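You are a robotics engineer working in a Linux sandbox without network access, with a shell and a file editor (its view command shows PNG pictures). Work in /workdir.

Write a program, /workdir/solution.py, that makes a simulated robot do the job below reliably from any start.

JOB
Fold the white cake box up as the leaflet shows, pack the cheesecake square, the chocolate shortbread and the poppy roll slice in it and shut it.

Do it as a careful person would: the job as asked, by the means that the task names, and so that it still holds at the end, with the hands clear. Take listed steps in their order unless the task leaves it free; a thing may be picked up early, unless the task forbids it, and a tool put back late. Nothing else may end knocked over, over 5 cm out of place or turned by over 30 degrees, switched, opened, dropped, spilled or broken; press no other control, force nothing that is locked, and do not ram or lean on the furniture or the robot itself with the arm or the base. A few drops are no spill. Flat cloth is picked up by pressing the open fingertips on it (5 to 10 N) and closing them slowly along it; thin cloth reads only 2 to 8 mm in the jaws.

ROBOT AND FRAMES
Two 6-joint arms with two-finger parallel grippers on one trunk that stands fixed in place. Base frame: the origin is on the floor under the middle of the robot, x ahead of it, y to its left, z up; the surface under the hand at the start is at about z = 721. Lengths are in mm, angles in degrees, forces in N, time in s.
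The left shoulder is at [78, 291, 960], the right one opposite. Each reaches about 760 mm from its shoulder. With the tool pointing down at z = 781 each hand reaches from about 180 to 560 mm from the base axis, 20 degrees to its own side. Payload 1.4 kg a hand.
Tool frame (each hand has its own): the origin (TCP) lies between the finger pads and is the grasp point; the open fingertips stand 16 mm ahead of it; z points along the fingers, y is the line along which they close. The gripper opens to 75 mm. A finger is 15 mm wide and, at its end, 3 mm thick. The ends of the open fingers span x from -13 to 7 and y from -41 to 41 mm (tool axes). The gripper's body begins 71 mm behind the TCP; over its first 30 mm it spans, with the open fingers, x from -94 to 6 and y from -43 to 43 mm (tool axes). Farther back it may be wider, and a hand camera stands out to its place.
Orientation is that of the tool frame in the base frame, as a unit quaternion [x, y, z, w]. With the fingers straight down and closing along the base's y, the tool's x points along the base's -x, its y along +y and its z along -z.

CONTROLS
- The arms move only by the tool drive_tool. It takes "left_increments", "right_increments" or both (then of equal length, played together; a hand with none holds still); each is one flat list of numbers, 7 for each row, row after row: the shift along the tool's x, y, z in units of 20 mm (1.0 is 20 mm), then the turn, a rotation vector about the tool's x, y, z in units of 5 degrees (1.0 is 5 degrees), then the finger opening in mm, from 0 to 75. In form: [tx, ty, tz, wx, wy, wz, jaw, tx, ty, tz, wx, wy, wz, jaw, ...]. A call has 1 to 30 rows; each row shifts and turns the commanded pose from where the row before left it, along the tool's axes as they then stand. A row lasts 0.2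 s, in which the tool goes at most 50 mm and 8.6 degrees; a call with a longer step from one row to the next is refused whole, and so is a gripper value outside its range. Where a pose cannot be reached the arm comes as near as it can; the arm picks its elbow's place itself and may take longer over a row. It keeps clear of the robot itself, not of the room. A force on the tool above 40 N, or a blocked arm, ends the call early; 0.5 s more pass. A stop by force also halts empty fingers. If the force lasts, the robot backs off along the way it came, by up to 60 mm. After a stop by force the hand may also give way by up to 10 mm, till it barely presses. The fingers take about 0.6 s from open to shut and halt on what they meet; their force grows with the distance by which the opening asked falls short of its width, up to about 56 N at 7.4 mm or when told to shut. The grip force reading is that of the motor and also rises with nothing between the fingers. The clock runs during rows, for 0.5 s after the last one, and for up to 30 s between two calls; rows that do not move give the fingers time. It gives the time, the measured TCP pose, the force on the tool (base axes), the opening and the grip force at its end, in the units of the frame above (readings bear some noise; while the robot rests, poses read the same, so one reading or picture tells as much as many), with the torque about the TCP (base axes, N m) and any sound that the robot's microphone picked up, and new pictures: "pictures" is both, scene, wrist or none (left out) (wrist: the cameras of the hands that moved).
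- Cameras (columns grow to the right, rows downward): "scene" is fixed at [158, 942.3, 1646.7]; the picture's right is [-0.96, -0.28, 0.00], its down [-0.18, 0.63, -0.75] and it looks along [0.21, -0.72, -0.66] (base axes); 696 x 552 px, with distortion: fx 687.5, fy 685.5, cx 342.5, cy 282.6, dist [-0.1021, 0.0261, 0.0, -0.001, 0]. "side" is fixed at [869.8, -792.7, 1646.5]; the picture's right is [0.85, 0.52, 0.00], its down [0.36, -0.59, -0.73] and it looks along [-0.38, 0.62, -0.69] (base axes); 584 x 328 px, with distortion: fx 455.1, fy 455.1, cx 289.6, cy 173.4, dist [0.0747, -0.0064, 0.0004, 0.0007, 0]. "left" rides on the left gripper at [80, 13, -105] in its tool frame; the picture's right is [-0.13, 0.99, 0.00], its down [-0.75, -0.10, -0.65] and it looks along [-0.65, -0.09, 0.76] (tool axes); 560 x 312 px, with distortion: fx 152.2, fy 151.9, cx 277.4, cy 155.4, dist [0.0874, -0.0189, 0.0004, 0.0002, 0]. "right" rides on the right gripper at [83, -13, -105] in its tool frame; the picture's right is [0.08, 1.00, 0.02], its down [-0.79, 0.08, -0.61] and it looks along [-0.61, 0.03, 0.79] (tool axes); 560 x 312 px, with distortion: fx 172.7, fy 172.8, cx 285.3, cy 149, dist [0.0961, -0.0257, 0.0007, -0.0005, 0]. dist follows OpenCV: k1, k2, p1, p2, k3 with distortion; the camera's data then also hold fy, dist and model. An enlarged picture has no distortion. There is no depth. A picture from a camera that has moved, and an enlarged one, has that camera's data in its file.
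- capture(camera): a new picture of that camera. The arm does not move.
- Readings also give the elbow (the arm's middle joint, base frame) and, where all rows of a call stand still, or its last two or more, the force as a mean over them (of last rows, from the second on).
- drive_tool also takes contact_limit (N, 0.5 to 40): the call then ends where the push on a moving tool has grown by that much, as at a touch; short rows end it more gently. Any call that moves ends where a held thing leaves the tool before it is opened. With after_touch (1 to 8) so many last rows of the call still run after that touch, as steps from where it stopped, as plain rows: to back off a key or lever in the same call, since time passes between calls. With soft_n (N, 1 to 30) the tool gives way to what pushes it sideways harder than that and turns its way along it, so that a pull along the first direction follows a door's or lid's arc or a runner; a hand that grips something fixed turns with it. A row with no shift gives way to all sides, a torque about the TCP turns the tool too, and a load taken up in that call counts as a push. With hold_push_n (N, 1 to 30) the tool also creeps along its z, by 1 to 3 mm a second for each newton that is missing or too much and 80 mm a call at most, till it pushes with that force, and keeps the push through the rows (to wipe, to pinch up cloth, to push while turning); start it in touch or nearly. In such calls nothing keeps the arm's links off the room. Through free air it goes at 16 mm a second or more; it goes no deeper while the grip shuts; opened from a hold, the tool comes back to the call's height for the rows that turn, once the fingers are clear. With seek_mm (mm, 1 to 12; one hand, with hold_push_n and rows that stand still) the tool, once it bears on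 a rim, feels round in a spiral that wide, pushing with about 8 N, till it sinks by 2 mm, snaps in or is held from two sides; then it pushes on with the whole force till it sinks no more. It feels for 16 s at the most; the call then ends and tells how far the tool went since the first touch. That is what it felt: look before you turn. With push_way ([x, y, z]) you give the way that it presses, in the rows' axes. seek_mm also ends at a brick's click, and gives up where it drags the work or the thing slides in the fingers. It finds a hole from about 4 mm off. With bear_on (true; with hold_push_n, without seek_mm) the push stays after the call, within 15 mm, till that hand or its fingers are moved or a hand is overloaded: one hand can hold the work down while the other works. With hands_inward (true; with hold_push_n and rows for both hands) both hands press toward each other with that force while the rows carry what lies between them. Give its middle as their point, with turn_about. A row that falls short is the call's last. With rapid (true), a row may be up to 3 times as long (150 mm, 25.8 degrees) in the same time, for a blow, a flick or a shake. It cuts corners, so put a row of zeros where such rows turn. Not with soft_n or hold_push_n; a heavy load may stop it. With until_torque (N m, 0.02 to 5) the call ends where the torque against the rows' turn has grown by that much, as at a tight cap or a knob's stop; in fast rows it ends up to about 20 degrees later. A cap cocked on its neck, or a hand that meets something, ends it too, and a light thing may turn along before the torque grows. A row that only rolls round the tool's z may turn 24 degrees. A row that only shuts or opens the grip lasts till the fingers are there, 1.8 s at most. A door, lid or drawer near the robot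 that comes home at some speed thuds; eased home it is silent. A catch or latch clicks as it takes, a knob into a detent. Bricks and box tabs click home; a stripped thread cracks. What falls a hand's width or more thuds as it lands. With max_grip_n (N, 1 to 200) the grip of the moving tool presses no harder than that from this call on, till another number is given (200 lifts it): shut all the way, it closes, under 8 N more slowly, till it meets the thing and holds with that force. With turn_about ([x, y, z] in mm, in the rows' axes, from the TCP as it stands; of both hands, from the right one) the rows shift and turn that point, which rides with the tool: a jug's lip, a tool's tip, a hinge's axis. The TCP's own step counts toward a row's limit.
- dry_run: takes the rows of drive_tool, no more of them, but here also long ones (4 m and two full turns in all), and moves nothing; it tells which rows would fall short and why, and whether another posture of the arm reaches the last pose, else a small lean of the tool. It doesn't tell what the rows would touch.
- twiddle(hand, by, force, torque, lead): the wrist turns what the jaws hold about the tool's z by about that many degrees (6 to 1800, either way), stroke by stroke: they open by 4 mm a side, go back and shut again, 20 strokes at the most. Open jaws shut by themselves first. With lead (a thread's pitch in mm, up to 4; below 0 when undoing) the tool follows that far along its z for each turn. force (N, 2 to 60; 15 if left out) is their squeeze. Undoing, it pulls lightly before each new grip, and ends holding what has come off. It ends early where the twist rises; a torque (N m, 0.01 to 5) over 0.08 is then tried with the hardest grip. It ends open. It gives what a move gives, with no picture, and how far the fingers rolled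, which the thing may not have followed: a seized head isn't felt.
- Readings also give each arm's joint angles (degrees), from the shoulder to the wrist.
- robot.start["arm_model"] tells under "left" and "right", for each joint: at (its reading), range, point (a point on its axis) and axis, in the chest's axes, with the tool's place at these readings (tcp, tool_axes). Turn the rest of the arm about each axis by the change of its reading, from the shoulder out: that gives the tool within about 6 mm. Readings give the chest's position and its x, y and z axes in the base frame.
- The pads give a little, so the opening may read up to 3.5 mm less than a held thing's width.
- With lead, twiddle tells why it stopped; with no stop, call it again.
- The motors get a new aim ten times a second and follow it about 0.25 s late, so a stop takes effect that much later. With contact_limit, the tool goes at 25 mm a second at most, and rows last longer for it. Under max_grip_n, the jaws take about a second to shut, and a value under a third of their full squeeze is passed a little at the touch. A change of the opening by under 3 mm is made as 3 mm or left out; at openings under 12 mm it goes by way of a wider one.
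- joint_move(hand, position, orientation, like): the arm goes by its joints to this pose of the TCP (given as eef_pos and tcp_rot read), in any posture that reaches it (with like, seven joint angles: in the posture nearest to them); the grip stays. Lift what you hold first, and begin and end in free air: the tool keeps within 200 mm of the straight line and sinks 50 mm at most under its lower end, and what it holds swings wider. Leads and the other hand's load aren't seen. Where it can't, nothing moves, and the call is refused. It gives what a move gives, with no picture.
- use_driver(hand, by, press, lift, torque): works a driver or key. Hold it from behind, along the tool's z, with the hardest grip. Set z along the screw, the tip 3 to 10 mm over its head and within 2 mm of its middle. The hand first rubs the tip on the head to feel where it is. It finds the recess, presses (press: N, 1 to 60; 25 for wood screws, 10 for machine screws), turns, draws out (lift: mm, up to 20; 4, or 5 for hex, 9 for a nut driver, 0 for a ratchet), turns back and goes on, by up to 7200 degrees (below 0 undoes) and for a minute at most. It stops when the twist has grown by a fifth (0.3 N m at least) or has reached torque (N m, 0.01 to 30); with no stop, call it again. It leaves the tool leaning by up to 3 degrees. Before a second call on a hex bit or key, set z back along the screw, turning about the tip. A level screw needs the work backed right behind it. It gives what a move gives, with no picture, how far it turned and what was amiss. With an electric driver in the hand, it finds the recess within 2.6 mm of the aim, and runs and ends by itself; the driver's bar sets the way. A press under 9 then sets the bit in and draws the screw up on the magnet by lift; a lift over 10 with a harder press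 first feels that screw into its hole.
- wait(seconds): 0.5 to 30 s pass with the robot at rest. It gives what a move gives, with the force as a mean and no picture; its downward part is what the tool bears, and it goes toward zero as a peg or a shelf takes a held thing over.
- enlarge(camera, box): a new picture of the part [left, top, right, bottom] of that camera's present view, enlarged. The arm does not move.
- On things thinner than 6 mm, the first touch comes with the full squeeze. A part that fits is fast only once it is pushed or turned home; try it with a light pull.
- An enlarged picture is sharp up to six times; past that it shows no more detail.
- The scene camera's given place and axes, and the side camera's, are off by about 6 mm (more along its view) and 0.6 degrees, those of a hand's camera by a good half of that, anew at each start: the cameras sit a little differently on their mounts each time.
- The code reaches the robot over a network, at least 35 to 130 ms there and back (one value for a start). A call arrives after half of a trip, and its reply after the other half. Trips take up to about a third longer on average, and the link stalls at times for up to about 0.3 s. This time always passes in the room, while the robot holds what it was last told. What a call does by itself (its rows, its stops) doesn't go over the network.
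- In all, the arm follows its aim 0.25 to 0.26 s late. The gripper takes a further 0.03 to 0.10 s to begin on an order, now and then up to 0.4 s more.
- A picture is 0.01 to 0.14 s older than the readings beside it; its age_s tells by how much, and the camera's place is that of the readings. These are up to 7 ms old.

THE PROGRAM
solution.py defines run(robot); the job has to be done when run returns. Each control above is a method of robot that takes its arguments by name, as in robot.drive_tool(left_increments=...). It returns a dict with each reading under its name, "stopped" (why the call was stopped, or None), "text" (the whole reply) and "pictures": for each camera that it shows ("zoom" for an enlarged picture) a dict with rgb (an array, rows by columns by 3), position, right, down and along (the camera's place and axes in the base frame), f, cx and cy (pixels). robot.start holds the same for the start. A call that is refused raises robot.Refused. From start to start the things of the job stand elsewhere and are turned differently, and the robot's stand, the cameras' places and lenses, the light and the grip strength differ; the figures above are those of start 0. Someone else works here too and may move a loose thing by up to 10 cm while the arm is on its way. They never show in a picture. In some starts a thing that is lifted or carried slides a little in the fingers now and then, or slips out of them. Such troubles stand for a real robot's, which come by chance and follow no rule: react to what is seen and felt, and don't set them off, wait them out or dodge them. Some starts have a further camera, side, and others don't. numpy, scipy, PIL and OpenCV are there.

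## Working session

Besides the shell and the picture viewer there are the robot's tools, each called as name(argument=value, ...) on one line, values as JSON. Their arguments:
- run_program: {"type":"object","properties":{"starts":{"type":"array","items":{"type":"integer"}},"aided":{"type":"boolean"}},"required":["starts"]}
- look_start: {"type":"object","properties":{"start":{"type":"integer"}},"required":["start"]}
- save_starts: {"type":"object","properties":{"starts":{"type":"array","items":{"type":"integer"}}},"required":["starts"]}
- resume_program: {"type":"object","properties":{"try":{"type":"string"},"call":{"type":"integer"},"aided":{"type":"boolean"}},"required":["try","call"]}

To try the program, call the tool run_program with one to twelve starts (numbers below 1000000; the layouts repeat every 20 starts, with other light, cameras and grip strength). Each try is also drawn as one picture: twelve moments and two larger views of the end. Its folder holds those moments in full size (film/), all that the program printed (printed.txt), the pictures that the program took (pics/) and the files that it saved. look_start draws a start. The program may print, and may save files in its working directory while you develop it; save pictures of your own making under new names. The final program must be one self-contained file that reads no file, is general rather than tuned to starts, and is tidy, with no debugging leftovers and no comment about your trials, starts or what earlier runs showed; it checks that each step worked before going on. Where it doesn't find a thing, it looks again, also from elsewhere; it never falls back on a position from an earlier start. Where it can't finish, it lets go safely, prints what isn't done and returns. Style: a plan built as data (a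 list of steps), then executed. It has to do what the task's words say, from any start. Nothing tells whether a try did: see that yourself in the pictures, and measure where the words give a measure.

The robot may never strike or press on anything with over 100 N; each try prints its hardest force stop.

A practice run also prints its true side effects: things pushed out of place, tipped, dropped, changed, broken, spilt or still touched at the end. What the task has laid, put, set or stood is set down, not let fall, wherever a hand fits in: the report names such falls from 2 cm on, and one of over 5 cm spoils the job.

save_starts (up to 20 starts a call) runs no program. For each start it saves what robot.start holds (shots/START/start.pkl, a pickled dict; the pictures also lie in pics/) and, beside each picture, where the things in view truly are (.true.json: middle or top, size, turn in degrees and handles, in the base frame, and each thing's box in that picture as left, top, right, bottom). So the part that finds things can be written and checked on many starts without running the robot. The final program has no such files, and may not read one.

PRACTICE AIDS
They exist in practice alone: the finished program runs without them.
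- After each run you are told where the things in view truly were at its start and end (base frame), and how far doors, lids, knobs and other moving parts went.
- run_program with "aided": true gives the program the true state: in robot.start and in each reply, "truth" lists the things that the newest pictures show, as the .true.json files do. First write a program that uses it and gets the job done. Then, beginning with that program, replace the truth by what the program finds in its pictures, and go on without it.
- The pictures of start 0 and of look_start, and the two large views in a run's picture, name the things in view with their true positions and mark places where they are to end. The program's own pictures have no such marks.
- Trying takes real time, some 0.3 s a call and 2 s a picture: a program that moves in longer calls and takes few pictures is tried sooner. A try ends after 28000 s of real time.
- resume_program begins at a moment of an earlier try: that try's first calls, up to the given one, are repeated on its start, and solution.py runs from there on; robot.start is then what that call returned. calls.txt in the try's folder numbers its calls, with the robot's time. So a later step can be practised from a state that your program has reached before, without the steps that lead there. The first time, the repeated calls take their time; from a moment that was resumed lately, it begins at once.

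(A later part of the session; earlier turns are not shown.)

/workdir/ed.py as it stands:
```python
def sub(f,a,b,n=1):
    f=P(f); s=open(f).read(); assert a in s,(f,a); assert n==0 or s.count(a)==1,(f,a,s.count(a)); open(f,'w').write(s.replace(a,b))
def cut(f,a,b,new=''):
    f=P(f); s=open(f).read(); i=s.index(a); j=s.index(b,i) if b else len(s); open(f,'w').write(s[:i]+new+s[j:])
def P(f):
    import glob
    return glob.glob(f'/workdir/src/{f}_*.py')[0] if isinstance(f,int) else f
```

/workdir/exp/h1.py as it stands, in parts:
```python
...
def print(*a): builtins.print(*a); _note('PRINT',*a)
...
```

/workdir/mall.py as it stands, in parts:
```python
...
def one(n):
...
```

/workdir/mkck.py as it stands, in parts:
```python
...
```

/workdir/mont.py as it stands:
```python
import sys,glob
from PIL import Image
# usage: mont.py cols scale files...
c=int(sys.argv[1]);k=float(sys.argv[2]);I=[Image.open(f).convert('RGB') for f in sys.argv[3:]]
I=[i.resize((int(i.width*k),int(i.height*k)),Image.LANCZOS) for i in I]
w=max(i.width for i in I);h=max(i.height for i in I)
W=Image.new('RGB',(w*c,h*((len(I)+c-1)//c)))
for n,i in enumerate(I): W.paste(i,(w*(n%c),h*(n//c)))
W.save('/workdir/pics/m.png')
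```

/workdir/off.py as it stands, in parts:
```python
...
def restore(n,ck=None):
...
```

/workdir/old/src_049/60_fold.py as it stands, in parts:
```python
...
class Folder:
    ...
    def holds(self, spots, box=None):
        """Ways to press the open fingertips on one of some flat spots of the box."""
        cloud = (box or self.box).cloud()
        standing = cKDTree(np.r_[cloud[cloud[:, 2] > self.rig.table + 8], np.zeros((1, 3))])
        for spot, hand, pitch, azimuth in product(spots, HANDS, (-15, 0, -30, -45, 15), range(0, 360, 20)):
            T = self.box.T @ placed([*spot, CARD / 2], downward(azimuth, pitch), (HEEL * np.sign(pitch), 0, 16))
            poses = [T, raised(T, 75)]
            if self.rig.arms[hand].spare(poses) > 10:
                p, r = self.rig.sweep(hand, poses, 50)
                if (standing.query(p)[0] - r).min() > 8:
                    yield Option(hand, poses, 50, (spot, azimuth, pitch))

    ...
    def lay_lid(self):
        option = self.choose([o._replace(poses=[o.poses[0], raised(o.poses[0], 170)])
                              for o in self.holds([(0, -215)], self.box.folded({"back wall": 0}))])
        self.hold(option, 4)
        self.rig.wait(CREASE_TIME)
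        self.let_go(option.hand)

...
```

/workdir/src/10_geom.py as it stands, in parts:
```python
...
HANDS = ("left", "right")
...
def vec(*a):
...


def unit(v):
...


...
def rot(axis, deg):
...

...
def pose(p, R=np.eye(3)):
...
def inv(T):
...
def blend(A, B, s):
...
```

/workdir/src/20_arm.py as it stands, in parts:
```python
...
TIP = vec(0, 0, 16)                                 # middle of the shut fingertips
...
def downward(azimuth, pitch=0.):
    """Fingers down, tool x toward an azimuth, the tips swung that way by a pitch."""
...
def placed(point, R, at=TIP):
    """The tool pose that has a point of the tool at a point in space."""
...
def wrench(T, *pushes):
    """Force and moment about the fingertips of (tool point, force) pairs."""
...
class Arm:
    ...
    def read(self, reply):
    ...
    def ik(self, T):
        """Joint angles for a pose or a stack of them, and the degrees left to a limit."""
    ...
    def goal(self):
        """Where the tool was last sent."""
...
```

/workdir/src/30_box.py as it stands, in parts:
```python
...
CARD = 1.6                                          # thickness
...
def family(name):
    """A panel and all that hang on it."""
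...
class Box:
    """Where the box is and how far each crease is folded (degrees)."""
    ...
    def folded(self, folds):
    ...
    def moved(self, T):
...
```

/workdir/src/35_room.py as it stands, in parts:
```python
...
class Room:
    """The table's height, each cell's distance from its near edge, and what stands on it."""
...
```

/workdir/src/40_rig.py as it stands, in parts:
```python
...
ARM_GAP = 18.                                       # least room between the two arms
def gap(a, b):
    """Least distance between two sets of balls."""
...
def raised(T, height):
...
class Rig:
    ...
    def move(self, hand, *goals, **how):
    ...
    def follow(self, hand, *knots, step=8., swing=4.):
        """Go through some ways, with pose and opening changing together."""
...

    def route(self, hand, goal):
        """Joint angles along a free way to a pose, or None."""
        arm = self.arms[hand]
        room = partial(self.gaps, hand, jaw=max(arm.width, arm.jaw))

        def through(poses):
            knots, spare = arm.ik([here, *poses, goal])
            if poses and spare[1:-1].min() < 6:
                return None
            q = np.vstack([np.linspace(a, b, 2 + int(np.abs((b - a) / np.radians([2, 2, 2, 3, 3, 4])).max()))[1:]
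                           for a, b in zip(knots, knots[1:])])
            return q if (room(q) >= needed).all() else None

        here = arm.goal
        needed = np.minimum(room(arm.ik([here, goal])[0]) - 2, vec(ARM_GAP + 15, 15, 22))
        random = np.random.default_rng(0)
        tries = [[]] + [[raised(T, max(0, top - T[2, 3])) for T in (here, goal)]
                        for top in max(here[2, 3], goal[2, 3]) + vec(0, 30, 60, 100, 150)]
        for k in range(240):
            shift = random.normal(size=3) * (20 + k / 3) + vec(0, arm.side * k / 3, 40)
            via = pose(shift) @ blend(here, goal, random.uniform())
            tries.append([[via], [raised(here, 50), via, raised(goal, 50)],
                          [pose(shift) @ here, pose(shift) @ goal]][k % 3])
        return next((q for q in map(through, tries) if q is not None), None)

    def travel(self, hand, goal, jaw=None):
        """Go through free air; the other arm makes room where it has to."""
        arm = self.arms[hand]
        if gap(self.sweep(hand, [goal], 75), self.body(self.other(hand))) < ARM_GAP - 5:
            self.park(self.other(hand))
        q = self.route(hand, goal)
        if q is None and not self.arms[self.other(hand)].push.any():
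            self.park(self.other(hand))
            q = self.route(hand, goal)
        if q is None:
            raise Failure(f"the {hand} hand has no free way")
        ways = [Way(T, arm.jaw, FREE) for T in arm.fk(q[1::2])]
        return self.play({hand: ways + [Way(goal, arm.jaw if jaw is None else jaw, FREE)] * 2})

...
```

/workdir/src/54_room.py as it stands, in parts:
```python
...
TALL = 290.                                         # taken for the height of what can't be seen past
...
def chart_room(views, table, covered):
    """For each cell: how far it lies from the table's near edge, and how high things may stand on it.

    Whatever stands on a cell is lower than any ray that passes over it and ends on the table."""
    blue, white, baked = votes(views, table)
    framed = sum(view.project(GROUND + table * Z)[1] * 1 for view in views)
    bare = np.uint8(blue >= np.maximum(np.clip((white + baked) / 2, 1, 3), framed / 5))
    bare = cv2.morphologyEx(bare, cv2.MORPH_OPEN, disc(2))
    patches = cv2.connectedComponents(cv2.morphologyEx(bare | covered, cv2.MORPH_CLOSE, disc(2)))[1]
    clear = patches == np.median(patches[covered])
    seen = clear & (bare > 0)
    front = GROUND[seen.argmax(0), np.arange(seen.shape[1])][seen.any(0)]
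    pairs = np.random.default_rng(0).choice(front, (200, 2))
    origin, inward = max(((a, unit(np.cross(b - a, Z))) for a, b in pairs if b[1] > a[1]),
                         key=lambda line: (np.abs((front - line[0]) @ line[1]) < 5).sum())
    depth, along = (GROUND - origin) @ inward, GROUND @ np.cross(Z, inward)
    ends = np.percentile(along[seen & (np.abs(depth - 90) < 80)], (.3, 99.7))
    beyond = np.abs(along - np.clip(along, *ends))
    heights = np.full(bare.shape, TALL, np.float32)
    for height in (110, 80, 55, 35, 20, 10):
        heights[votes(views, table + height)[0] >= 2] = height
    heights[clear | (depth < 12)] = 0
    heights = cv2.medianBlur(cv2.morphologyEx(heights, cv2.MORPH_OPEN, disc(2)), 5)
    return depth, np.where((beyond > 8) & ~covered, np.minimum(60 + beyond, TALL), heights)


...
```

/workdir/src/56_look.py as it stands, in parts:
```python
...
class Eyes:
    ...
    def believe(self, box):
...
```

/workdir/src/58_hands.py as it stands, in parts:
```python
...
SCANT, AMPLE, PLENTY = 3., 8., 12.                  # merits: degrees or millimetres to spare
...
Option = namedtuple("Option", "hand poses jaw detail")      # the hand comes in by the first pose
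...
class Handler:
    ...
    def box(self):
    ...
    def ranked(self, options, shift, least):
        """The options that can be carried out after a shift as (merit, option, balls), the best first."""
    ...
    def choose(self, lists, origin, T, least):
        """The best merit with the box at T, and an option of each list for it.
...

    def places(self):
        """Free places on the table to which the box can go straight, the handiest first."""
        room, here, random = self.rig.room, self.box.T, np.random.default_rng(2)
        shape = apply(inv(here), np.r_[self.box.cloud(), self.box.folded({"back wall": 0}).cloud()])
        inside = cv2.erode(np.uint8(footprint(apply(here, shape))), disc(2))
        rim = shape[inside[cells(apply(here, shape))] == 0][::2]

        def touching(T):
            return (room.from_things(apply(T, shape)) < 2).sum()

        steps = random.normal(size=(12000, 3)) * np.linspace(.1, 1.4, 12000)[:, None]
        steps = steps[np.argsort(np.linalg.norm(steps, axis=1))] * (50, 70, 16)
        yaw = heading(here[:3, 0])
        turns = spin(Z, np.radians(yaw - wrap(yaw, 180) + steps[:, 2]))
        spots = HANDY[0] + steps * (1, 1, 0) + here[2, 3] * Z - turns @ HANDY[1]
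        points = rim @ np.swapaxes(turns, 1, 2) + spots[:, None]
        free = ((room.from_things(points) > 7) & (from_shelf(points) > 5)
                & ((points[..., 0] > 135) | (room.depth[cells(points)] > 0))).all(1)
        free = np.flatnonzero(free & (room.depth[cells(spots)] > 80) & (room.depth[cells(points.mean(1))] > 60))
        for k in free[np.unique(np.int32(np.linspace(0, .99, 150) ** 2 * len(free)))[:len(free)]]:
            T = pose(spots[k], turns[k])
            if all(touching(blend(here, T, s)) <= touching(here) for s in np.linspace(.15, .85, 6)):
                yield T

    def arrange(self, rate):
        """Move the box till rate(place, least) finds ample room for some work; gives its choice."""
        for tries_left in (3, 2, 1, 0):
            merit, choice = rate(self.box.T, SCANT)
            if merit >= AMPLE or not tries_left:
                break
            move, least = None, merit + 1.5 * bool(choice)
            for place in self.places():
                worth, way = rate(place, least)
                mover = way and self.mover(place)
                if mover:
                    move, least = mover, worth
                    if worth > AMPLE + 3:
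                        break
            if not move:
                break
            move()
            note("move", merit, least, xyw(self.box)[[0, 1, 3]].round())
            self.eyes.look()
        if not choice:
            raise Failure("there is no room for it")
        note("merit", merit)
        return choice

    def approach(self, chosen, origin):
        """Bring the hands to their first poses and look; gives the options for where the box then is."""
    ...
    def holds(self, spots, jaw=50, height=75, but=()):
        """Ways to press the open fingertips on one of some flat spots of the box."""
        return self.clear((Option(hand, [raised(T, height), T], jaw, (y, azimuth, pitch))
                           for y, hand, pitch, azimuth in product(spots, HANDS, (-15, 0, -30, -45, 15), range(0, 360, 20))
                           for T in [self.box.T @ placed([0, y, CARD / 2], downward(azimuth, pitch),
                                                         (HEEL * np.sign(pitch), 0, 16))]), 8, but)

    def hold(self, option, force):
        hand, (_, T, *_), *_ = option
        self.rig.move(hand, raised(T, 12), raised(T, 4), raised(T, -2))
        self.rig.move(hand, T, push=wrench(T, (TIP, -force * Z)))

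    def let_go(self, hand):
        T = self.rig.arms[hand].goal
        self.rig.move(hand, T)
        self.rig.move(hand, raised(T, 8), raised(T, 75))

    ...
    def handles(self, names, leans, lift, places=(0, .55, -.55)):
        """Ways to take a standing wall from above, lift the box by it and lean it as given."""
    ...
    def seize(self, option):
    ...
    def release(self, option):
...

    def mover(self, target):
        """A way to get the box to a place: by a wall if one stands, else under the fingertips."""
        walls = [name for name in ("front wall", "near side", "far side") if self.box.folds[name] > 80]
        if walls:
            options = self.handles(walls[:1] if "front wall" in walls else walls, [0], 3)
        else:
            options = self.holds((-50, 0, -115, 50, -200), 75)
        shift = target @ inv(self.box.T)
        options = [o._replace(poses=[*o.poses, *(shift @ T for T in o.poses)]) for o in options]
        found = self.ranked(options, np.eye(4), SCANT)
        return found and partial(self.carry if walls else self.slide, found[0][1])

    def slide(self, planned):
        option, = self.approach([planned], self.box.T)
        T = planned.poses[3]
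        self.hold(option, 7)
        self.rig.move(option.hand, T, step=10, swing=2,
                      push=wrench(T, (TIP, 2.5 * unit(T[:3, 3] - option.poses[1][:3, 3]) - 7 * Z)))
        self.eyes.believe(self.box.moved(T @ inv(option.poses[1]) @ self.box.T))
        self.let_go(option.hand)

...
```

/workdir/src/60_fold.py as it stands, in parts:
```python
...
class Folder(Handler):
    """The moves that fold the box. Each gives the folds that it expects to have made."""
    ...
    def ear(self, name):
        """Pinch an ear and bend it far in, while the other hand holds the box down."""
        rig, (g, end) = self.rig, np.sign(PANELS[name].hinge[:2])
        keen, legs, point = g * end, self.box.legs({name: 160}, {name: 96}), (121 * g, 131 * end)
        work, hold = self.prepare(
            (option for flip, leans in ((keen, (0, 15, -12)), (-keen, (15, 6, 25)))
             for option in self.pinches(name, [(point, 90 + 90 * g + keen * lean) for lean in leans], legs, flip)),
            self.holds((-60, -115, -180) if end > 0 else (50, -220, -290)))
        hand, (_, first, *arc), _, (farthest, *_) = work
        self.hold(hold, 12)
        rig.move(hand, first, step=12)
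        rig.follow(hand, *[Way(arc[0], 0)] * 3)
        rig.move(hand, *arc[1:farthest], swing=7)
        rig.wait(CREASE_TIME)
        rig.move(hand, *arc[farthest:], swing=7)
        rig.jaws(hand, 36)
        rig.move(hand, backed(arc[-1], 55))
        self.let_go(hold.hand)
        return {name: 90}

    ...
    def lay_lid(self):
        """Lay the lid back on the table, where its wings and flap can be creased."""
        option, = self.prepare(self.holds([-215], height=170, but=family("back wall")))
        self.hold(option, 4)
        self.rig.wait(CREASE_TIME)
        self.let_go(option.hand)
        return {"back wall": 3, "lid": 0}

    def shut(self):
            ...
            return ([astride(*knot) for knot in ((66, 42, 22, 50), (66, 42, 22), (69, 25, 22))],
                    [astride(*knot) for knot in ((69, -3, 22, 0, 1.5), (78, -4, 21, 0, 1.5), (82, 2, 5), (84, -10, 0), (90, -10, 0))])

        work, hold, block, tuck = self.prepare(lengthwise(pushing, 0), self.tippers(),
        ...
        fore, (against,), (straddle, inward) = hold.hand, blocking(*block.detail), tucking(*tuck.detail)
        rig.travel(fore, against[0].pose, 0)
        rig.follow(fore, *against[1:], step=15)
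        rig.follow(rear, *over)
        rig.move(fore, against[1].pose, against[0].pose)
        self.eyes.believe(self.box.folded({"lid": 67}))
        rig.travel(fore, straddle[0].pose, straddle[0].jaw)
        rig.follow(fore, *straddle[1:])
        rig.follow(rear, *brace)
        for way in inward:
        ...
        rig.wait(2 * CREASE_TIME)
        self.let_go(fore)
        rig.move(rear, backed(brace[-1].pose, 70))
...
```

```bash
cd /workdir && cat > fm.py <<'EOF'
# fm.py layout op... : feasibility maps (rows x 430..270, cols y 260..20, blocks yaw)
exec(open('off.py').read())
rig,eyes=restore(int(sys.argv[1])); F=Folder(rig,eyes); real=rig.room
class Got(Exception): pass
def prep(*l): raise Got([list(x) for x in l])
F.prepare=prep
S={'far side':90,'near side':90}; E={**S,'far front ear':90,'near front ear':90}; W={**E,**dict.fromkeys(family('front wall'),90)}; B={**W,'far back ear':90,'near back ear':90}
OPS={'ff':(S,lambda:F.ear('far front ear')),'nf':(S,lambda:F.ear('near front ear')),'front':(E,F.front),'fb':(W,lambda:F.ear('far back ear')),'nb':(W,lambda:F.ear('near back ear')),'back':(B,F.raise_back),'shut':({**B,'far wing':90,'near wing':90,'flap':66},F.shut)}
z=eyes.box.T[2,3]; T0=eyes.box.T
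def lists(op):
    eyes.believe(Box(T0).folded(OPS[op][0]))
    try: OPS[op][1]()
    except Got as g: return g.args[0]
if __name__=='__main__':
  for op in sys.argv[2:]:
    op,*k=op.split(':'); L=lists(op.rstrip('-')); rig.room=Room(real.table) if op[-1]=='-' else real
    if k: L=[L[int(k[0])]]
    print(op,k,'yaw -10,0,10,20')
    for x in range(400,279,-30):
        print(x,' '.join(''.join((lambda m:'.' if not m[1] else '%x'%int(m[0]+.2))(F.choose(L,T0,pose([x,y,z],rot(Z,w)),3)) for y in range(240,19,-40)) for w in (-10,0,10,20)))
EOF
python3 fm.py 9 fb- nb- nb-:0 nb:0 nb:1; python3 fm.py 2 back- back:0 back:1
```

```text
fb- [] yaw -10,0,10,20
400 9996.. 9993.. 998... 996...
370 99996. 9999.. 9999.. 9999..
340 99999. 99999. 99999. 99998.
310 999999 999998 999998 99996.
280 999999 999999 999997 99983.
nb- [] yaw -10,0,10,20
400 ccccca ccc995 c993.. 95....
370 ccbaa9 cca96. c97... 9.....
340 443... aa98.. 993... 8.....
310 ...... ...... ...... 5.....
280 ...... ...... ...... ......
nb- ['0'] yaw -10,0,10,20
400 cccccc cccccc cccccc c6cccc
370 cccccc cccccc cccccc cccccc
340 ccccac cccccc cccccc cbcccc
310 ...... cccc8c cc96cc c6cccc
280 ...... ...... 665666 c..ccc
nb ['0'] yaw -10,0,10,20
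400 bbbccc cccccc bccccc 46cccc
370 cccccc bccccc cccccc accccc
340 abccac cccccc cccccc abcccc
310 ...... abcb8c cb96cc b6cccc
280 ...... ...... 665666 a..ccc
nb ['1'] yaw -10,0,10,20
400 cccccc cccccc cccccc c9cccc
370 cccccc cccccc cccccc cccccc
340 cccccc cccccc cccccc cccccc
310 cccccc cccccc cccccc cccccc
280 cccccc cccccc cccccc cccccc
back- [] yaw -10,0,10,20
400 .3bbcc 3ccccc .ccccc .9cccc
370 ..338a 8ccccc 7ccccc 4ccccc
340 ...... 7ccccc cccccc accccc
310 ...... .5cccc cccccc cccccc
280 ...... ..8ccc 7ccccc cccccc
back ['0'] yaw -10,0,10,20
400 ...... 3..... ...... ......
370 ...... 8..... 5..... 4.....
340 ...... 7..... 8..... a.....
310 ...... ...... c..... c.....
280 ...... ...... 7..... c4....
back ['1'] yaw -10,0,10,20
400 cccccc cccccc cccccc cccccc
370 cccccc cccccc cccccc cccccc
340 cccccc cccccc cccccc cccccc
310 cccccc cccccc cccccc cccccc
280 cccccc cccccc cccccc cccccc
```

```bash
cd /workdir && ls shots/2/pics | head -4; python3 mont.py 3 0.7 shots/2/pics/*scene.png shots/9/pics/*scene.png shots/5/pics/*scene.png
```

```text
000_left.json
000_left.png
000_left.true.json
000_right.json
```

View /workdir/pics/m.png

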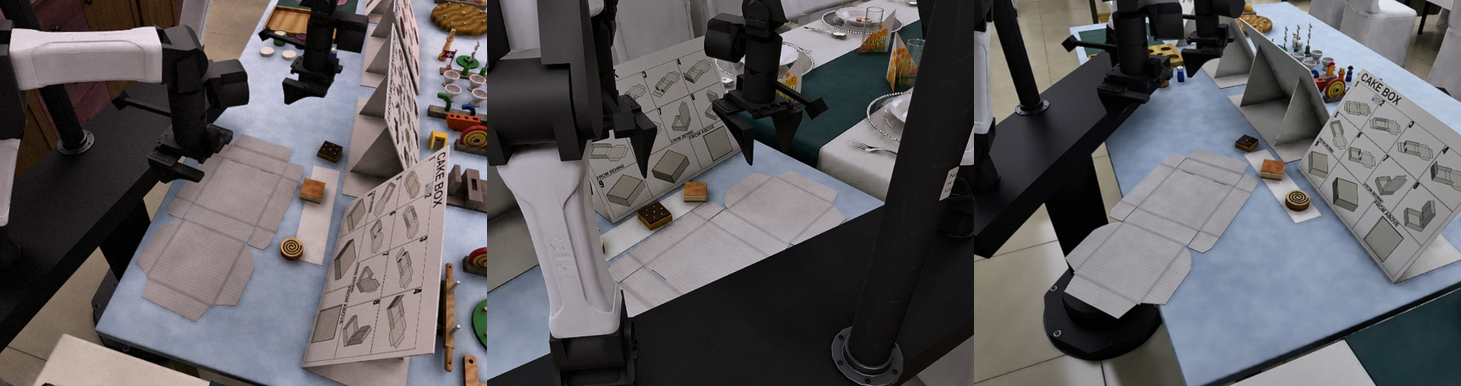

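```bash
cd /workdir && python3 - <<'EOF'
exec(open('/workdir/ed.py').read())
sub(54,'np.minimum(60 + beyond, TALL)','np.clip(beyond - 50, 55, TALL)')
sub(58,'''Option(hand, [raised(T, height), T], jaw, (y, azimuth, pitch))
                           for y, hand,''','''Option(hand, [raised(T, height), T], jaw, (spot, azimuth, pitch))
                           for spot, hand,''')
sub(58,'placed([0, y, CARD / 2]','placed([*spot, CARD / 2]')
sub(58,'self.holds((-50, 0, -115, 50, -200), 75)','self.holds([(0, y) for y in (-50, 0, -115, 50, -200)], 75)')
sub(60,'self.holds((-60, -115, -180) if end > 0 else (50, -220, -290))','self.holds(product((0, -45 * g), (-60, -115, -180) if end > 0 else (50, -220, -290)))')
sub(60,'self.holds([-215],','self.holds([(0, -215)],')
EOF
python3 mkck.py runs/049_start* >/dev/null; python3 fm.py 9 nb-;  cat > t.py <<'EOF'
import sys; sys.argv=['',9]; __name__='x'
exec(open('fm.py').read())
rig.room=Room(real.table)
for op in ('nb','fb'):
  L=lists(op)
  for p in ([370,130,0],[330,100,10]):
    T=pose([*p[:2],z],rot(Z,p[2])); S_=T@inv(T0); H=F.ranked(L[1],S_,3)
    print(op,p,[(o.hand[0],*[int(x) for x in o.detail[1:]],int(m),int(max(gap(b,b2) for _,o2,b2 in H if o2.hand!=o.hand))) for m,o,b in F.ranked(L[0],S_,0)[:14]])
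EOF
python3 t.py
```

```text
nb- [] yaw -10,0,10,20
400 cccccc cccc95 cb93.. 95....
370 cccccc cccc6. cb7... 9.....
340 543... ccc8.. bb3... 8.....
310 ...... 3.3... ...... 5.....
280 ...... ...... ...... ......
nb [370, 130, 0] [('l', 0, 1, 0, 12, 47), ('l', 15, 1, 0, 11, 0), ('l', 0, 1, 2, 11, 47), ('l', 0, 1, 4, 11, 54), ('r', 0, 1, 4, 11, -49), ('r', -12, 1, 4, 11, -28), ('l', 15, 1, 2, 7, 0), ('l', -12, 1, 0, 6, 89), ('l', -12, 1, 2, 6, 89), ('l', -12, 1, 4, 6, 92), ('l', 15, 1, 4, 6, 12), ('r', 0, 1, 2, 0, -49)]
nb [330, 100, 10] [('r', 0, 1, 2, 11, -50), ('r', 0, 1, 4, 11, -42), ('r', 15, 1, 2, 8, -59), ('r', 15, 1, 4, 8, -58), ('r', 15, 1, 0, 0, -59)]
fb [370, 130, 0] [('l', 165, 1, 4, 11, 31), ('l', 174, 1, 4, 11, 56), ('l', 155, 1, 4, 11, 12), ('l', 174, 1, 2, 11, 53), ('l', 165, 1, 2, 6, 30)]
fb [330, 100, 10] [('r', 174, 1, 0, 11, -8), ('r', 174, 1, 2, 11, -8), ('l', 165, 1, 4, 11, 31), ('l', 174, 1, 4, 11, 56), ('r', 174, 1, 4, 11, -8), ('r', 165, 1, 0, 7, -30), ('r', 165, 1, 2, 7, -30), ('r', 165, 1, 4, 7, -30), ('l', 155, 1, 4, 5, 12), ('r', 155, 1, 0, 1, -38), ('r', 155, 1, 2, 1, -38), ('r', 155, 1, 4, 1, -38)]
```

```bash
cd /workdir && cat > t.py <<'EOF'
import sys; sys.argv=['',9]; __name__='x'
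exec(open('fm.py').read())
rig.room=Room(real.table)
def mp(L):
    for x in range(370,279,-30):
        print(x,' '.join(''.join((lambda m:'.' if not m[1] else '%x'%int(m[0]+.2))(F.choose(L,T0,pose([x,y,z],rot(Z,w)),3)) for y in range(240,19,-40)) for w in (-10,0,10,20)))
for op in ('nb','fb'):
  L=lists(op)
  mp([L[0],list(F.handles(['front wall','far side','near side'],[0],0,(0,.55,-.55,.8,-.8)))])
  mp([L[0],[Option(h,[raised(T,30),T],20,(x,a,p)) for x in (0,45,-45) for h in HANDS for p in (0,-15,-30,-45,15,30) for a in (90,270) for T in [T0@placed([x,88,53],downward(a,p))]]]); print()
EOF
python3 t.py
```

```text
370 ...688 .69ccc .ccccc .ccccc
340 ...... ..8888 ..7788 5bcccc
310 ...... ...... ...... .38889
280 ...... ...... ...... ......
370 ...555 .69ccc .ccccc .ccccc
340 ...... ..5556 ..6667 5bcccc
310 ...... ...... ...... .37778
280 ...... ...... ...... ......

370 .....3 ....77 ....67 .....7
340 ...... ...377 ...477 ......
310 ...... ....47 ...... ......
280 ...... ...... ...... ......
370 .....3 ....99 ....65 .....5
340 ...... ...379 ...4a5 ....55
310 ...... ....48 ...9a5 ......
280 ...... .....5 ...33. ......
```

```bash
cd /workdir && python3 - <<'EOF'
exec(open('/workdir/ed.py').read())
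sub(60,'''            self.holds(product((0, -45 * g), (-60, -115, -180) if end > 0 else (50, -220, -290))))
        hand, (_, first, *arc), _, (farthest, *_) = work
        self.hold(hold, 12)
''','''            [*self.holds(product((0, -45 * g), (-60, -115, -180) if end > 0 else (50, -220, -290))),
             *self.handles(["front wall"] * int(end < 0), [0], 0)])
        hand, (_, first, *arc), _, (farthest, *_) = work
        take, leave = (self.seize, self.release) if "front wall" in hold.detail else (self.hold, self.let_go)
        take(hold)
''')
sub(60,'self.let_go(hold.hand)','leave(hold)')
sub(60,'self.let_go(option.hand)','self.let_go(option)')
sub(60,'self.let_go(fore)','self.let_go(tuck)')
sub(58,'self.let_go(option.hand)','self.let_go(option)')
sub(58,'def hold(self, option, force):','def hold(self, option, force=12.):')
sub(58,'''    def let_go(self, hand):
        T = self.rig.arms[hand].goal
        self.rig.move(hand, T)
        self.rig.move(hand, raised(T, 8), raised(T, 75))''','''    def let_go(self, option):
        T = self.rig.arms[option.hand].goal
        self.rig.move(option.hand, T)
        self.rig.move(option.hand, raised(T, 8), raised(T, 75))''')
EOF
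./mk true=1 && timeout 570 python3 mall.py
```

```text
0: pl24/24 pl24/8 pr20/20 calls 370 sim 764 cpu 7
1: priNS:3.9>12.0[370,130,-0,] pl24/24 pr28/20 pr28/28 calls 377 sim 791 cpu 8
2: priNS:3.0>12.0[351,128,4,] turNB:4.7>11.2[370,120,-0,] raiBW!there is no room for it raiBW!there is no room for it raiBW!there is no room for it calls 179 sim 359 cpu 11
3: raiBW:3.0>11.6[323,183,5,] pl20/20 pacCS:3.2>11.8[370,130,-0,] pr8/8 pr28/28 calls 382 sim 774 cpu 11
4: turFF:6.3>12.0[370,130,-0,] priNW:4.0>12.0[366,124,3,] pl40/36 pr20/16 pr28/28 calls 387 sim 796 cpu 10
5: priNS:3.8>12.0[342,47,30,] creNS:4.3>11.1[367,114,-2,] turFF:3.6>8.4[363,104,1,] turNF:6.3>9.0[366,133,-1,] rolFW:3.0>7.4[348,52,1,] rolFW=7.4 turFB:3.0>7.2[365,167,9,] turFB=7.2 pacCS:5.5>8.4[325,173,0,] pr48/36 pacCS:3.0>9.1[398,56,-7,] pr44/40 pr48/40 shuLC:3.0>7.8[374,81,8,] shuLC=7.8 calls 436 sim 895 cpu 32
6: priNS:3.0>12.0[370,130,-0,] pl16/16 pl20/20 pr28/28 calls 377 sim 778 cpu 9
7: priNS:5.0>12.0[349,146,-5,] raiBW:3.0>8.0[305,241,7,] priFW:7.0>12.0[344,128,-3,] priNW:5.8>11.0[367,129,1,] pr20/20 pl20/16 pl0/0 shuLC:3.0>9.5[317,235,2,] calls 407 sim 841 cpu 18
8: priFS:7.4>12.0[370,130,-0,] priNS:3.0>12.0[427,126,-10,] creNS:6.3>12.0[370,130,-0,] raiBW:3.0>12.0[355,162,11,] pl36/36 pr12/12 pl48/40 calls 399 sim 825 cpu 12
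9: priFS:4.7>11.3[271,106,13,] priNS:3.0>12.0[334,61,20,] turFF:4.9>11.7[323,126,7,] rolFW:3.0>11.7[323,109,5,] turNB:3.0>11.9[345,64,15,] raiBW:3.0>12.0[323,126,7,] pacCS:3.0>10.9[340,88,16,] pr40/36 pr32/12 pr44/40 shuLC!the left hand has no free shuLC!the left hand has no free shuLC!the left hand has no free calls 453 sim 891 cpu 39
10: raiBW:3.0>12.0[340,154,-3,] priNW:3.0>11.0[355,142,-4,] pacCS:3.0>11.3[388,180,-3,] pl36/36 pl32/32 pl36/36 calls 391 sim 793 cpu 13
11: priNS:3.0>12.0[370,130,-0,] raiBW:3.0>12.0[350,174,3,] priFW:7.7>11.4[371,127,-0,] pl28/28 pl8/8 pr28/28 calls 389 sim 798 cpu 12
```

```bash
cd /workdir && python3 - <<'EOF'
exec(open('/workdir/ed.py').read())
sub(58,'''        """Free places on the table to which the box can go straight, the handiest first."""''','''        """Paths along the table to free places for the box, the handiest place first."""''')
sub(58,'def places(self)','def paths(self)')
cut(58,'            T = pose(spots[k], turns[k])','    def arrange','''            for bow in (0, 20, 40):
                path = [pose(-bow * np.sin(np.pi * s) * X) @ blend(here, pose(spots[k], turns[k]), s)
                        for s in np.linspace(0, 1, 8)[1:]]
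                if max(map(touching, path)) <= touching(here):
                    yield path
                    break

''')
sub(58,'''            for place in self.places():
                worth, way = rate(place, least)
                mover = way and self.mover(place)''','''            for path in self.paths():
                worth, way = rate(path[-1], least)
                mover = way and self.mover(path)''')
cut(58,'    def mover(',None,'''    def mover(self, path):
        """A way to get the box along a path: by a wall if one stands, else under the fingertips."""
        walls = [name for name in ("front wall", "near side", "far side") if self.box.folds[name] > 80]
        if walls:
            options = self.handles(walls[:1] if "front wall" in walls else walls, [0], 3)
        else:
            options = self.holds([(0, y) for y in (-50, 0, -115, 50, -200)], 75)
        shifts = [T @ inv(self.box.T) for T in path[::-3]]
        found = self.ranked([o._replace(poses=[*o.poses, *(shift @ T for shift in shifts for T in o.poses)])
                             for o in options], np.eye(4), SCANT)
        return found and partial(self.carry if walls else self.slide, found[0][1], path)

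    def slide(self, planned, path):
        option, = self.approach([planned], self.box.T)
        track = [T @ inv(self.box.T) @ option.poses[1] for T in path]
        self.hold(option, 7)
        self.rig.move(option.hand, *track, step=10, swing=2,
                      push=wrench(track[-1], (TIP, 2.5 * unit((track[-1] - track[-2])[:3, 3]) - 7 * Z)))
        self.eyes.believe(self.box.moved(path[-1]))
        self.let_go(option)

    def carry(self, planned, path):
        option, = self.approach([planned], self.box.T)
        track = [T @ inv(self.box.T) @ option.poses for T in path]
        self.seize(option)
        self.rig.move(option.hand, *(poses[3] for poses in (option.poses, *track)), track[-1][2], step=10, swing=2)
        self.eyes.believe(self.box.moved(path[-1]))
        self.release(option._replace(poses=track[-1]))
''')
cut(40,'    def route','    def travel','''    def route(self, hand, goal):
        """Joint angles along a free way to a pose, or None."""
        arm, here, random = self.arms[hand], self.arms[hand].goal, np.random.default_rng(0)
        gaps = partial(self.gaps, hand, jaw=max(arm.width, arm.jaw))
        wanted = np.minimum(gaps(arm.ik([here, goal])[0]) - 2, vec(ARM_GAP + 15, 15, 22))
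        tries = [[]] + [[raised(T, max(0, top - T[2, 3])) for T in (here, goal)]
                        for top in max(here[2, 3], goal[2, 3]) + vec(0, 30, 60, 100, 150)]
        for k in range(240):
            shift = random.normal(size=3) * (20 + k / 3) + vec(0, arm.side * k / 3, 40)
            via = pose(shift) @ blend(here, goal, random.uniform())
            tries.append([[via], [raised(here, 50), via, raised(goal, 50)],
                          [pose(shift) @ here, pose(shift) @ goal]][k % 3])
        best, shortfall = None, 8
        for poses in tries:
            knots, spare = arm.ik([here, *poses, goal])
            if shortfall > 0 and (spare[1:-1] > 4).all():
                q = np.vstack([np.linspace(a, b, 2 + int(np.abs((b - a) / np.radians([2, 2, 2, 3, 3, 4])).max()))[1:]
                               for a, b in zip(knots, knots[1:])])
                if (lack := (wanted - gaps(q)).max()) < shortfall:
                    best, shortfall = q, lack
        return best

''')
sub(60,'''        rig.travel(fore, against[0].pose, 0)
        rig.follow(fore, *against[1:], step=15)''','''        rig.follow(fore, *against, step=15)''')
sub(60,'''        rig.move(fore, against[1].pose, against[0].pose)
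        self.eyes.believe(self.box.folded({"lid": 67}))
        rig.travel(fore, straddle[0].pose, straddle[0].jaw)
        rig.follow(fore, *straddle[1:])''','''        rig.move(fore, against[1].pose, against[0].pose, raised(against[0].pose, 90), straddle[0].pose)
        self.eyes.believe(self.box.folded({"lid": 67}))
        rig.follow(fore, *straddle)''')
EOF
./mk true=1 && timeout 570 python3 mall.py 2 5 7 9
```

```text
2: priNS:3.0>12.0[351,128,4,] turNB:4.7>11.2[370,120,-0,] raiBW:3.0>10.7[297,270,11,] pl0/0 pacCS:3.0>11.0[378,85,8,] pl32/28 pl8/8 shuLC:3.0>10.0[344,207,4,] calls 398 sim 801 cpu 17
5: priNS:3.8>12.0[373,65,18,] turFF=7.6 turNF:3.4>9.1[370,141,1,] rolFW:3.0>7.3[372,67,4,] rolFW=7.3 turFB:3.0>8.2[338,239,18,] turNB:4.4>11.0[408,16,-7,] priNW:3.0>12.0[370,134,8,] pacCS:4.4>8.4[315,117,10,] pr48/36 pacCS:3.0>9.1[407,50,-3,] pr44/40 pr48/40 shuLC:3.0>8.2[422,64,23,] calls 437 sim 908 cpu 34
7: priNS:5.0>12.0[354,131,-6,] raiBW:3.0>5.8[303,220,12,] raiBW:5.8>8.9[274,239,12,] priNW:3.0>11.0[367,129,1,] pr20/20 pl20/16 pl0/0 shuLC:3.0>9.5[317,235,2,] calls 402 sim 836 cpu 17
9: priFS:4.7>11.4[277,103,9,] priNS:3.0>12.0[334,61,20,] turFF:4.9>11.7[323,126,7,] rolFW:3.0>11.7[323,109,5,] turNB:3.0>11.9[345,64,15,] raiBW:3.0>12.0[323,126,7,] pacCS:3.0>10.9[340,88,16,] pr40/36 pr32/12 pr44/40 calls 417 sim 828 cpu 37
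```

run_program(starts=[32,33], aided=true)

```text
start 32: the program crashed; ended at 689 s after 388 calls; force stops 1, the hardest at 43 N; side effects: none; picture: runs/050_start32/film.png
truly, at the start (base frame, mm): white cake box middle [369.0, 17.0, 722.0], turned 175.0 degrees; cheesecake square middle [599.0, 23.0, 734.0], turned -178.0 degrees; white cake box inside top [369.0, 16.0, 723.0], turned 175.0 degrees; chocolate shortbread middle [590.0, 114.0, 732.0], turned -84.0 degrees; poppy roll slice middle [575.0, -102.0, 732.0], turned -52.0 degrees; white cake box inner wall middle [384.0, 188.0, 722.0], turned to -0.0 degrees (shut 90.0, open 0.0); white cake box wall top middle [381.0, 161.0, 722.0], turned to -0.0 degrees (shut 90.0, open 0.0); white cake box back wall middle [359.0, -98.0, 722.0], turned to -0.0 degrees (shut 90.0, open 0.0); white cake box front wall middle [379.0, 132.0, 722.0], turned to -0.0 degrees (shut 90.0, open 0.0); white cake box right back ear middle [248.0, -88.0, 722.0], turned to 0.0 degrees (shut 90.0, open 0.0); white cake box right front ear middle [268.0, 142.0, 722.0], turned to -0.0 degrees (shut 90.0, open 0.0); white cake box lid middle [350.0, -210.0, 722.0], turned to 0.0 degrees (shut 90.0, open 0.0); white cake box right lid wing middle [247.0, -205.0, 722.0], turned to 0.0 degrees (shut 90.0, open 0.0); white cake box right side middle [257.0, 26.0, 722.0], turned to 0.0 degrees (shut 90.0, open 0.0); white cake box left front ear middle [490.0, 124.0, 722.0], turned to -0.0 degrees (shut 90.0, open 0.0); white cake box left back ear middle [471.0, -107.0, 722.0], turned to 0.0 degrees (shut 90.0, open 0.0)
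truly, at the end (base frame, mm): white cake box middle [382.0, 245.0, 722.0], turned 180.0 degrees; cheesecake square middle [599.0, 23.0, 734.0], turned -178.0 degrees; white cake box inside top [382.0, 244.0, 723.0], turned 180.0 degrees; chocolate shortbread middle [590.0, 114.0, 732.0], turned -84.0 degrees; poppy roll slice middle [579.0, -101.0, 732.0], turned -52.0 degrees; white cake box right front ear middle [326.0, 333.0, 747.0], turned to 89.6 degrees (shut 90.0, open 0.0); white cake box wall top middle [382.0, 333.0, 774.0], turned to 88.8 degrees (shut 90.0, open 0.0); white cake box right side middle [296.0, 246.0, 748.0], turned to 90.8 degrees (shut 90.0, open 0.0); white cake box inner wall middle [382.0, 330.0, 748.0], turned to 90.4 degrees (shut 90.0, open 0.0); white cake box front wall middle [382.0, 335.0, 748.0], turned to 89.5 degrees (shut 90.0, open 0.0); white cake box left front ear middle [439.0, 332.0, 747.0], turned to 89.6 degrees (shut 90.0, open 0.0); white cake box right back ear middle [323.0, 160.0, 747.0], turned to 92.8 degrees (shut 90.0, open 0.0); white cake box left side middle [467.0, 244.0, 748.0], turned to 90.9 degrees (shut 90.0, open 0.0); fork middle [376.0, -560.0, 766.0], turned 7.0 degrees; white cake box lid flap middle [379.0, -80.0, 791.0], turned to 1.3 degrees (shut 90.0, open 0.0); white cake box left back ear middle [439.0, 159.0, 747.0], turned to 93.4 degrees (shut 90.0, open 0.0)
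truly, parts that move: white cake box inner wall turns from 90 (shut) to 0 (open) degrees: -0 at the start, -0 to 106.5 on the way, 90.4 at the end; white cake box wall top turns from 90 (shut) to 0 (open) degrees: -0 at the start, -0 to 102.6 on the way, 88.8 at the end; white cake box back wall turns from 90 (shut) to 0 (open) degrees: -0 at the start, -3.1 to 26.6 on the way, 17.9 at the end; white cake box front wall turns from 90 (shut) to 0 (open) degrees: -0 at the start, -0 to 90.5 on the way, 89.5 at the end; white cake box right back ear turns from 90 (shut) to 0 (open) degrees: 0 at the start, -23.1 to 159.2 on the way, 92.8 at the end; white cake box right front ear turns from 90 (shut) to 0 (open) degrees: -0 at the start, -22.6 to 159.6 on the way, 89.6 at the end; white cake box lid turns from 90 (shut) to 0 (open) degrees: 0 at the start, -2.3 to 11.1 on the way, -2 at the end; white cake box right lid wing turns from 90 (shut) to 0 (open) degrees: 0 at the start, 0 to 0.2 on the way, 0.2 at the end
Trouble on trying to prise the near side off the table: stopped in row 1 (left hand): the force on the tool passed its limit at 43 N (the readings are from after the stop); the commanded pose is now the measured one
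Stopped, since it does not stay as it should. Not done: lay the lid back; prise the far wing off the table; stand the far wing up; crease the far wing square; prise the near wing off the table; stand the near wing up; crease the near wing square; prise the flap off the table; stand the flap up; pack the cheesecake square; pack the chocolate shortbread; pack the poppy roll slice; shut the lid
Traceback (most recent call last):
  File "solution.py", line 1897, in run
    finally: _note('END',DBG['n'],tstr(True),'t%d cpu%d'%(DBG['rig'].reply['time'],time.process_time())); MOCK or dump(DBG['rig'],DBG['eyes'],cks=DBG['cks'],G=DBG['G'])
                                                                                                                  ~~~~^^^^^^^^^^^^^^^^^^^^^^^^^^^^^^^^^^^^^^^^^^^^^^^^^^
  File "solution.py", line 1846, in dump
    pickle.dump(dict(start=S,views=DBG['views'],looks=DBG['looks'],errors={h:a.errors for h,a in rig.arms.items()},table=rig.table,
                                                                                                                         ^^^^^^^^^
AttributeError: 'Rig' object has no attribute 'table'. Did you mean: 'take'?

start 33: the program crashed; ended at 319 s after 199 calls; force stops 0; side effects: none; picture: runs/050_start33/film.png
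truly, at the start (base frame, mm): white cake box middle [345.0, 120.0, 721.0], turned 155.0 degrees; cheesecake square middle [375.0, -227.0, 733.0], turned -51.0 degrees; white cake box inside top [344.0, 119.0, 722.0], turned 155.0 degrees; chocolate shortbread middle [541.0, -11.0, 733.0], turned -112.0 degrees; poppy roll slice middle [590.0, 154.0, 731.0], turned -14.0 degrees; white cake box left lid wing middle [340.0, -134.0, 721.0], turned to 0.0 degrees (shut 90.0, open 0.0); white cake box lid middle [248.0, -87.0, 721.0], turned to 0.0 degrees (shut 90.0, open 0.0); white cake box left back ear middle [397.0, -32.0, 721.0], turned to 0.0 degrees (shut 90.0, open 0.0); white cake box right side middle [244.0, 167.0, 721.0], turned to 0.0 degrees (shut 90.0, open 0.0); white cake box back wall middle [296.0, 15.0, 721.0], turned to -0.0 degrees (shut 90.0, open 0.0); white cake box lid flap middle [203.0, -184.0, 721.0], turned to 0.0 degrees (shut 90.0, open 0.0); white cake box right back ear middle [195.0, 63.0, 721.0], turned to 0.0 degrees (shut 90.0, open 0.0); white cake box front wall middle [394.0, 224.0, 721.0], turned to -0.0 degrees (shut 90.0, open 0.0); white cake box left side middle [446.0, 72.0, 721.0], turned to -0.0 degrees (shut 90.0, open 0.0); white cake box right front ear middle [293.0, 273.0, 721.0], turned to -0.0 degrees (shut 90.0, open 0.0); white cake box right lid wing middle [153.0, -46.0, 721.0], turned to 0.0 degrees (shut 90.0, open 0.0)
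truly, at the end (base frame, mm): white cake box middle [455.0, 160.0, 721.0], turned 157.0 degrees; cheesecake square middle [374.0, -230.0, 733.0], turned -49.0 degrees; white cake box inside top [455.0, 159.0, 722.0], turned 157.0 degrees; chocolate shortbread middle [541.0, -11.0, 733.0], turned -112.0 degrees; poppy roll slice middle [590.0, 154.0, 731.0], turned -14.0 degrees; white cake box right front ear middle [398.0, 311.0, 723.0], turned to 0.6 degrees (shut 90.0, open 0.0); white cake box right side middle [352.0, 204.0, 723.0], turned to 2.3 degrees (shut 90.0, open 0.0); fork middle [115.0, -506.0, 767.0], turned -14.0 degrees; white cake box lid flap middle [325.0, -149.0, 721.0], turned to 0.0 degrees (shut 90.0, open 0.0); white cake box right back ear middle [308.0, 97.0, 723.0], turned to 0.7 degrees (shut 90.0, open 0.0); white cake box front wall middle [500.0, 267.0, 722.0], turned to 0.1 degrees (shut 90.0, open 0.0); white cake box wall top middle [511.0, 293.0, 722.0], turned to 0.1 degrees (shut 90.0, open 0.0); white cake box inner wall middle [522.0, 319.0, 722.0], turned to -0.0 degrees (shut 90.0, open 0.0); white cake box lid middle [367.0, -50.0, 722.0], turned to -0.0 degrees (shut 90.0, open 0.0); folded daffodil napkin middle [511.0, -608.0, 834.0], turned 74.0 degrees; white cake box back wall middle [410.0, 53.0, 722.0], turned to 0.0 degrees (shut 90.0, open 0.0)
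truly, parts that move: white cake box left lid wing turns from 90 (shut) to 0 (open) degrees: 0 at the start, 0 to 0 on the way, 0 at the end; white cake box lid turns from 90 (shut) to 0 (open) degrees: 0 at the start, -0.1 to 0 on the way, -0 at the end; white cake box left back ear turns from 90 (shut) to 0 (open) degrees: 0 at the start, -18.6 to 0 on the way, -5.2 at the end; white cake box right side turns from 90 (shut) to 0 (open) degrees: 0 at the start, 0 to 2.3 on the way, 2.3 at the end; white cake box back wall turns from 90 (shut) to 0 (open) degrees: -0 at the start, -1.2 to 0.1 on the way, 0 at the end; white cake box lid flap turns from 90 (shut) to 0 (open) degrees: 0 at the start, 0 to 0 on the way, 0 at the end; white cake box right back ear turns from 90 (shut) to 0 (open) degrees: 0 at the start, 0 to 0.8 on the way, 0.7 at the end; white cake box front wall turns from 90 (shut) to 0 (open) degrees: -0 at the start, -0 to 0.9 on the way, 0.1 at the end
Stopped, since it does not stay as it should. Not done: prise the near side off the table; stand the near side up; crease the near side square; turn the far front ear in; turn the near front ear in; roll the front wall over the ears; turn the far back ear in; turn the near back ear in; raise the back wall and the lid; lay the lid back; prise the far wing off the table; stand the far wing up; crease the far wing square; prise the near wing off the table; stand the near wing up; crease the near wing square; prise the flap off the table; stand the flap up; pack the cheesecake square; pack the chocolate shortbread; pack the poppy roll slice; shut the lid
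Traceback (most recent call last):
  File "solution.py", line 1897, in run
    finally: _note('END',DBG['n'],tstr(True),'t%d cpu%d'%(DBG['rig'].reply['time'],time.process_time())); MOCK or dump(DBG['rig'],DBG['eyes'],cks=DBG['cks'],G=DBG['G'])
                                                                                                                  ~~~~^^^^^^^^^^^^^^^^^^^^^^^^^^^^^^^^^^^^^^^^^^^^^^^^^^
  File "solution.py", line 1846, in dump
    pickle.dump(dict(start=S,views=DBG['views'],looks=DBG['looks'],errors={h:a.errors for h,a in rig.arms.items()},table=rig.table,
                                                                                                                         ^^^^^^^^^
AttributeError: 'Rig' object has no attribute 'table'. Did you mean: 'take'?
```

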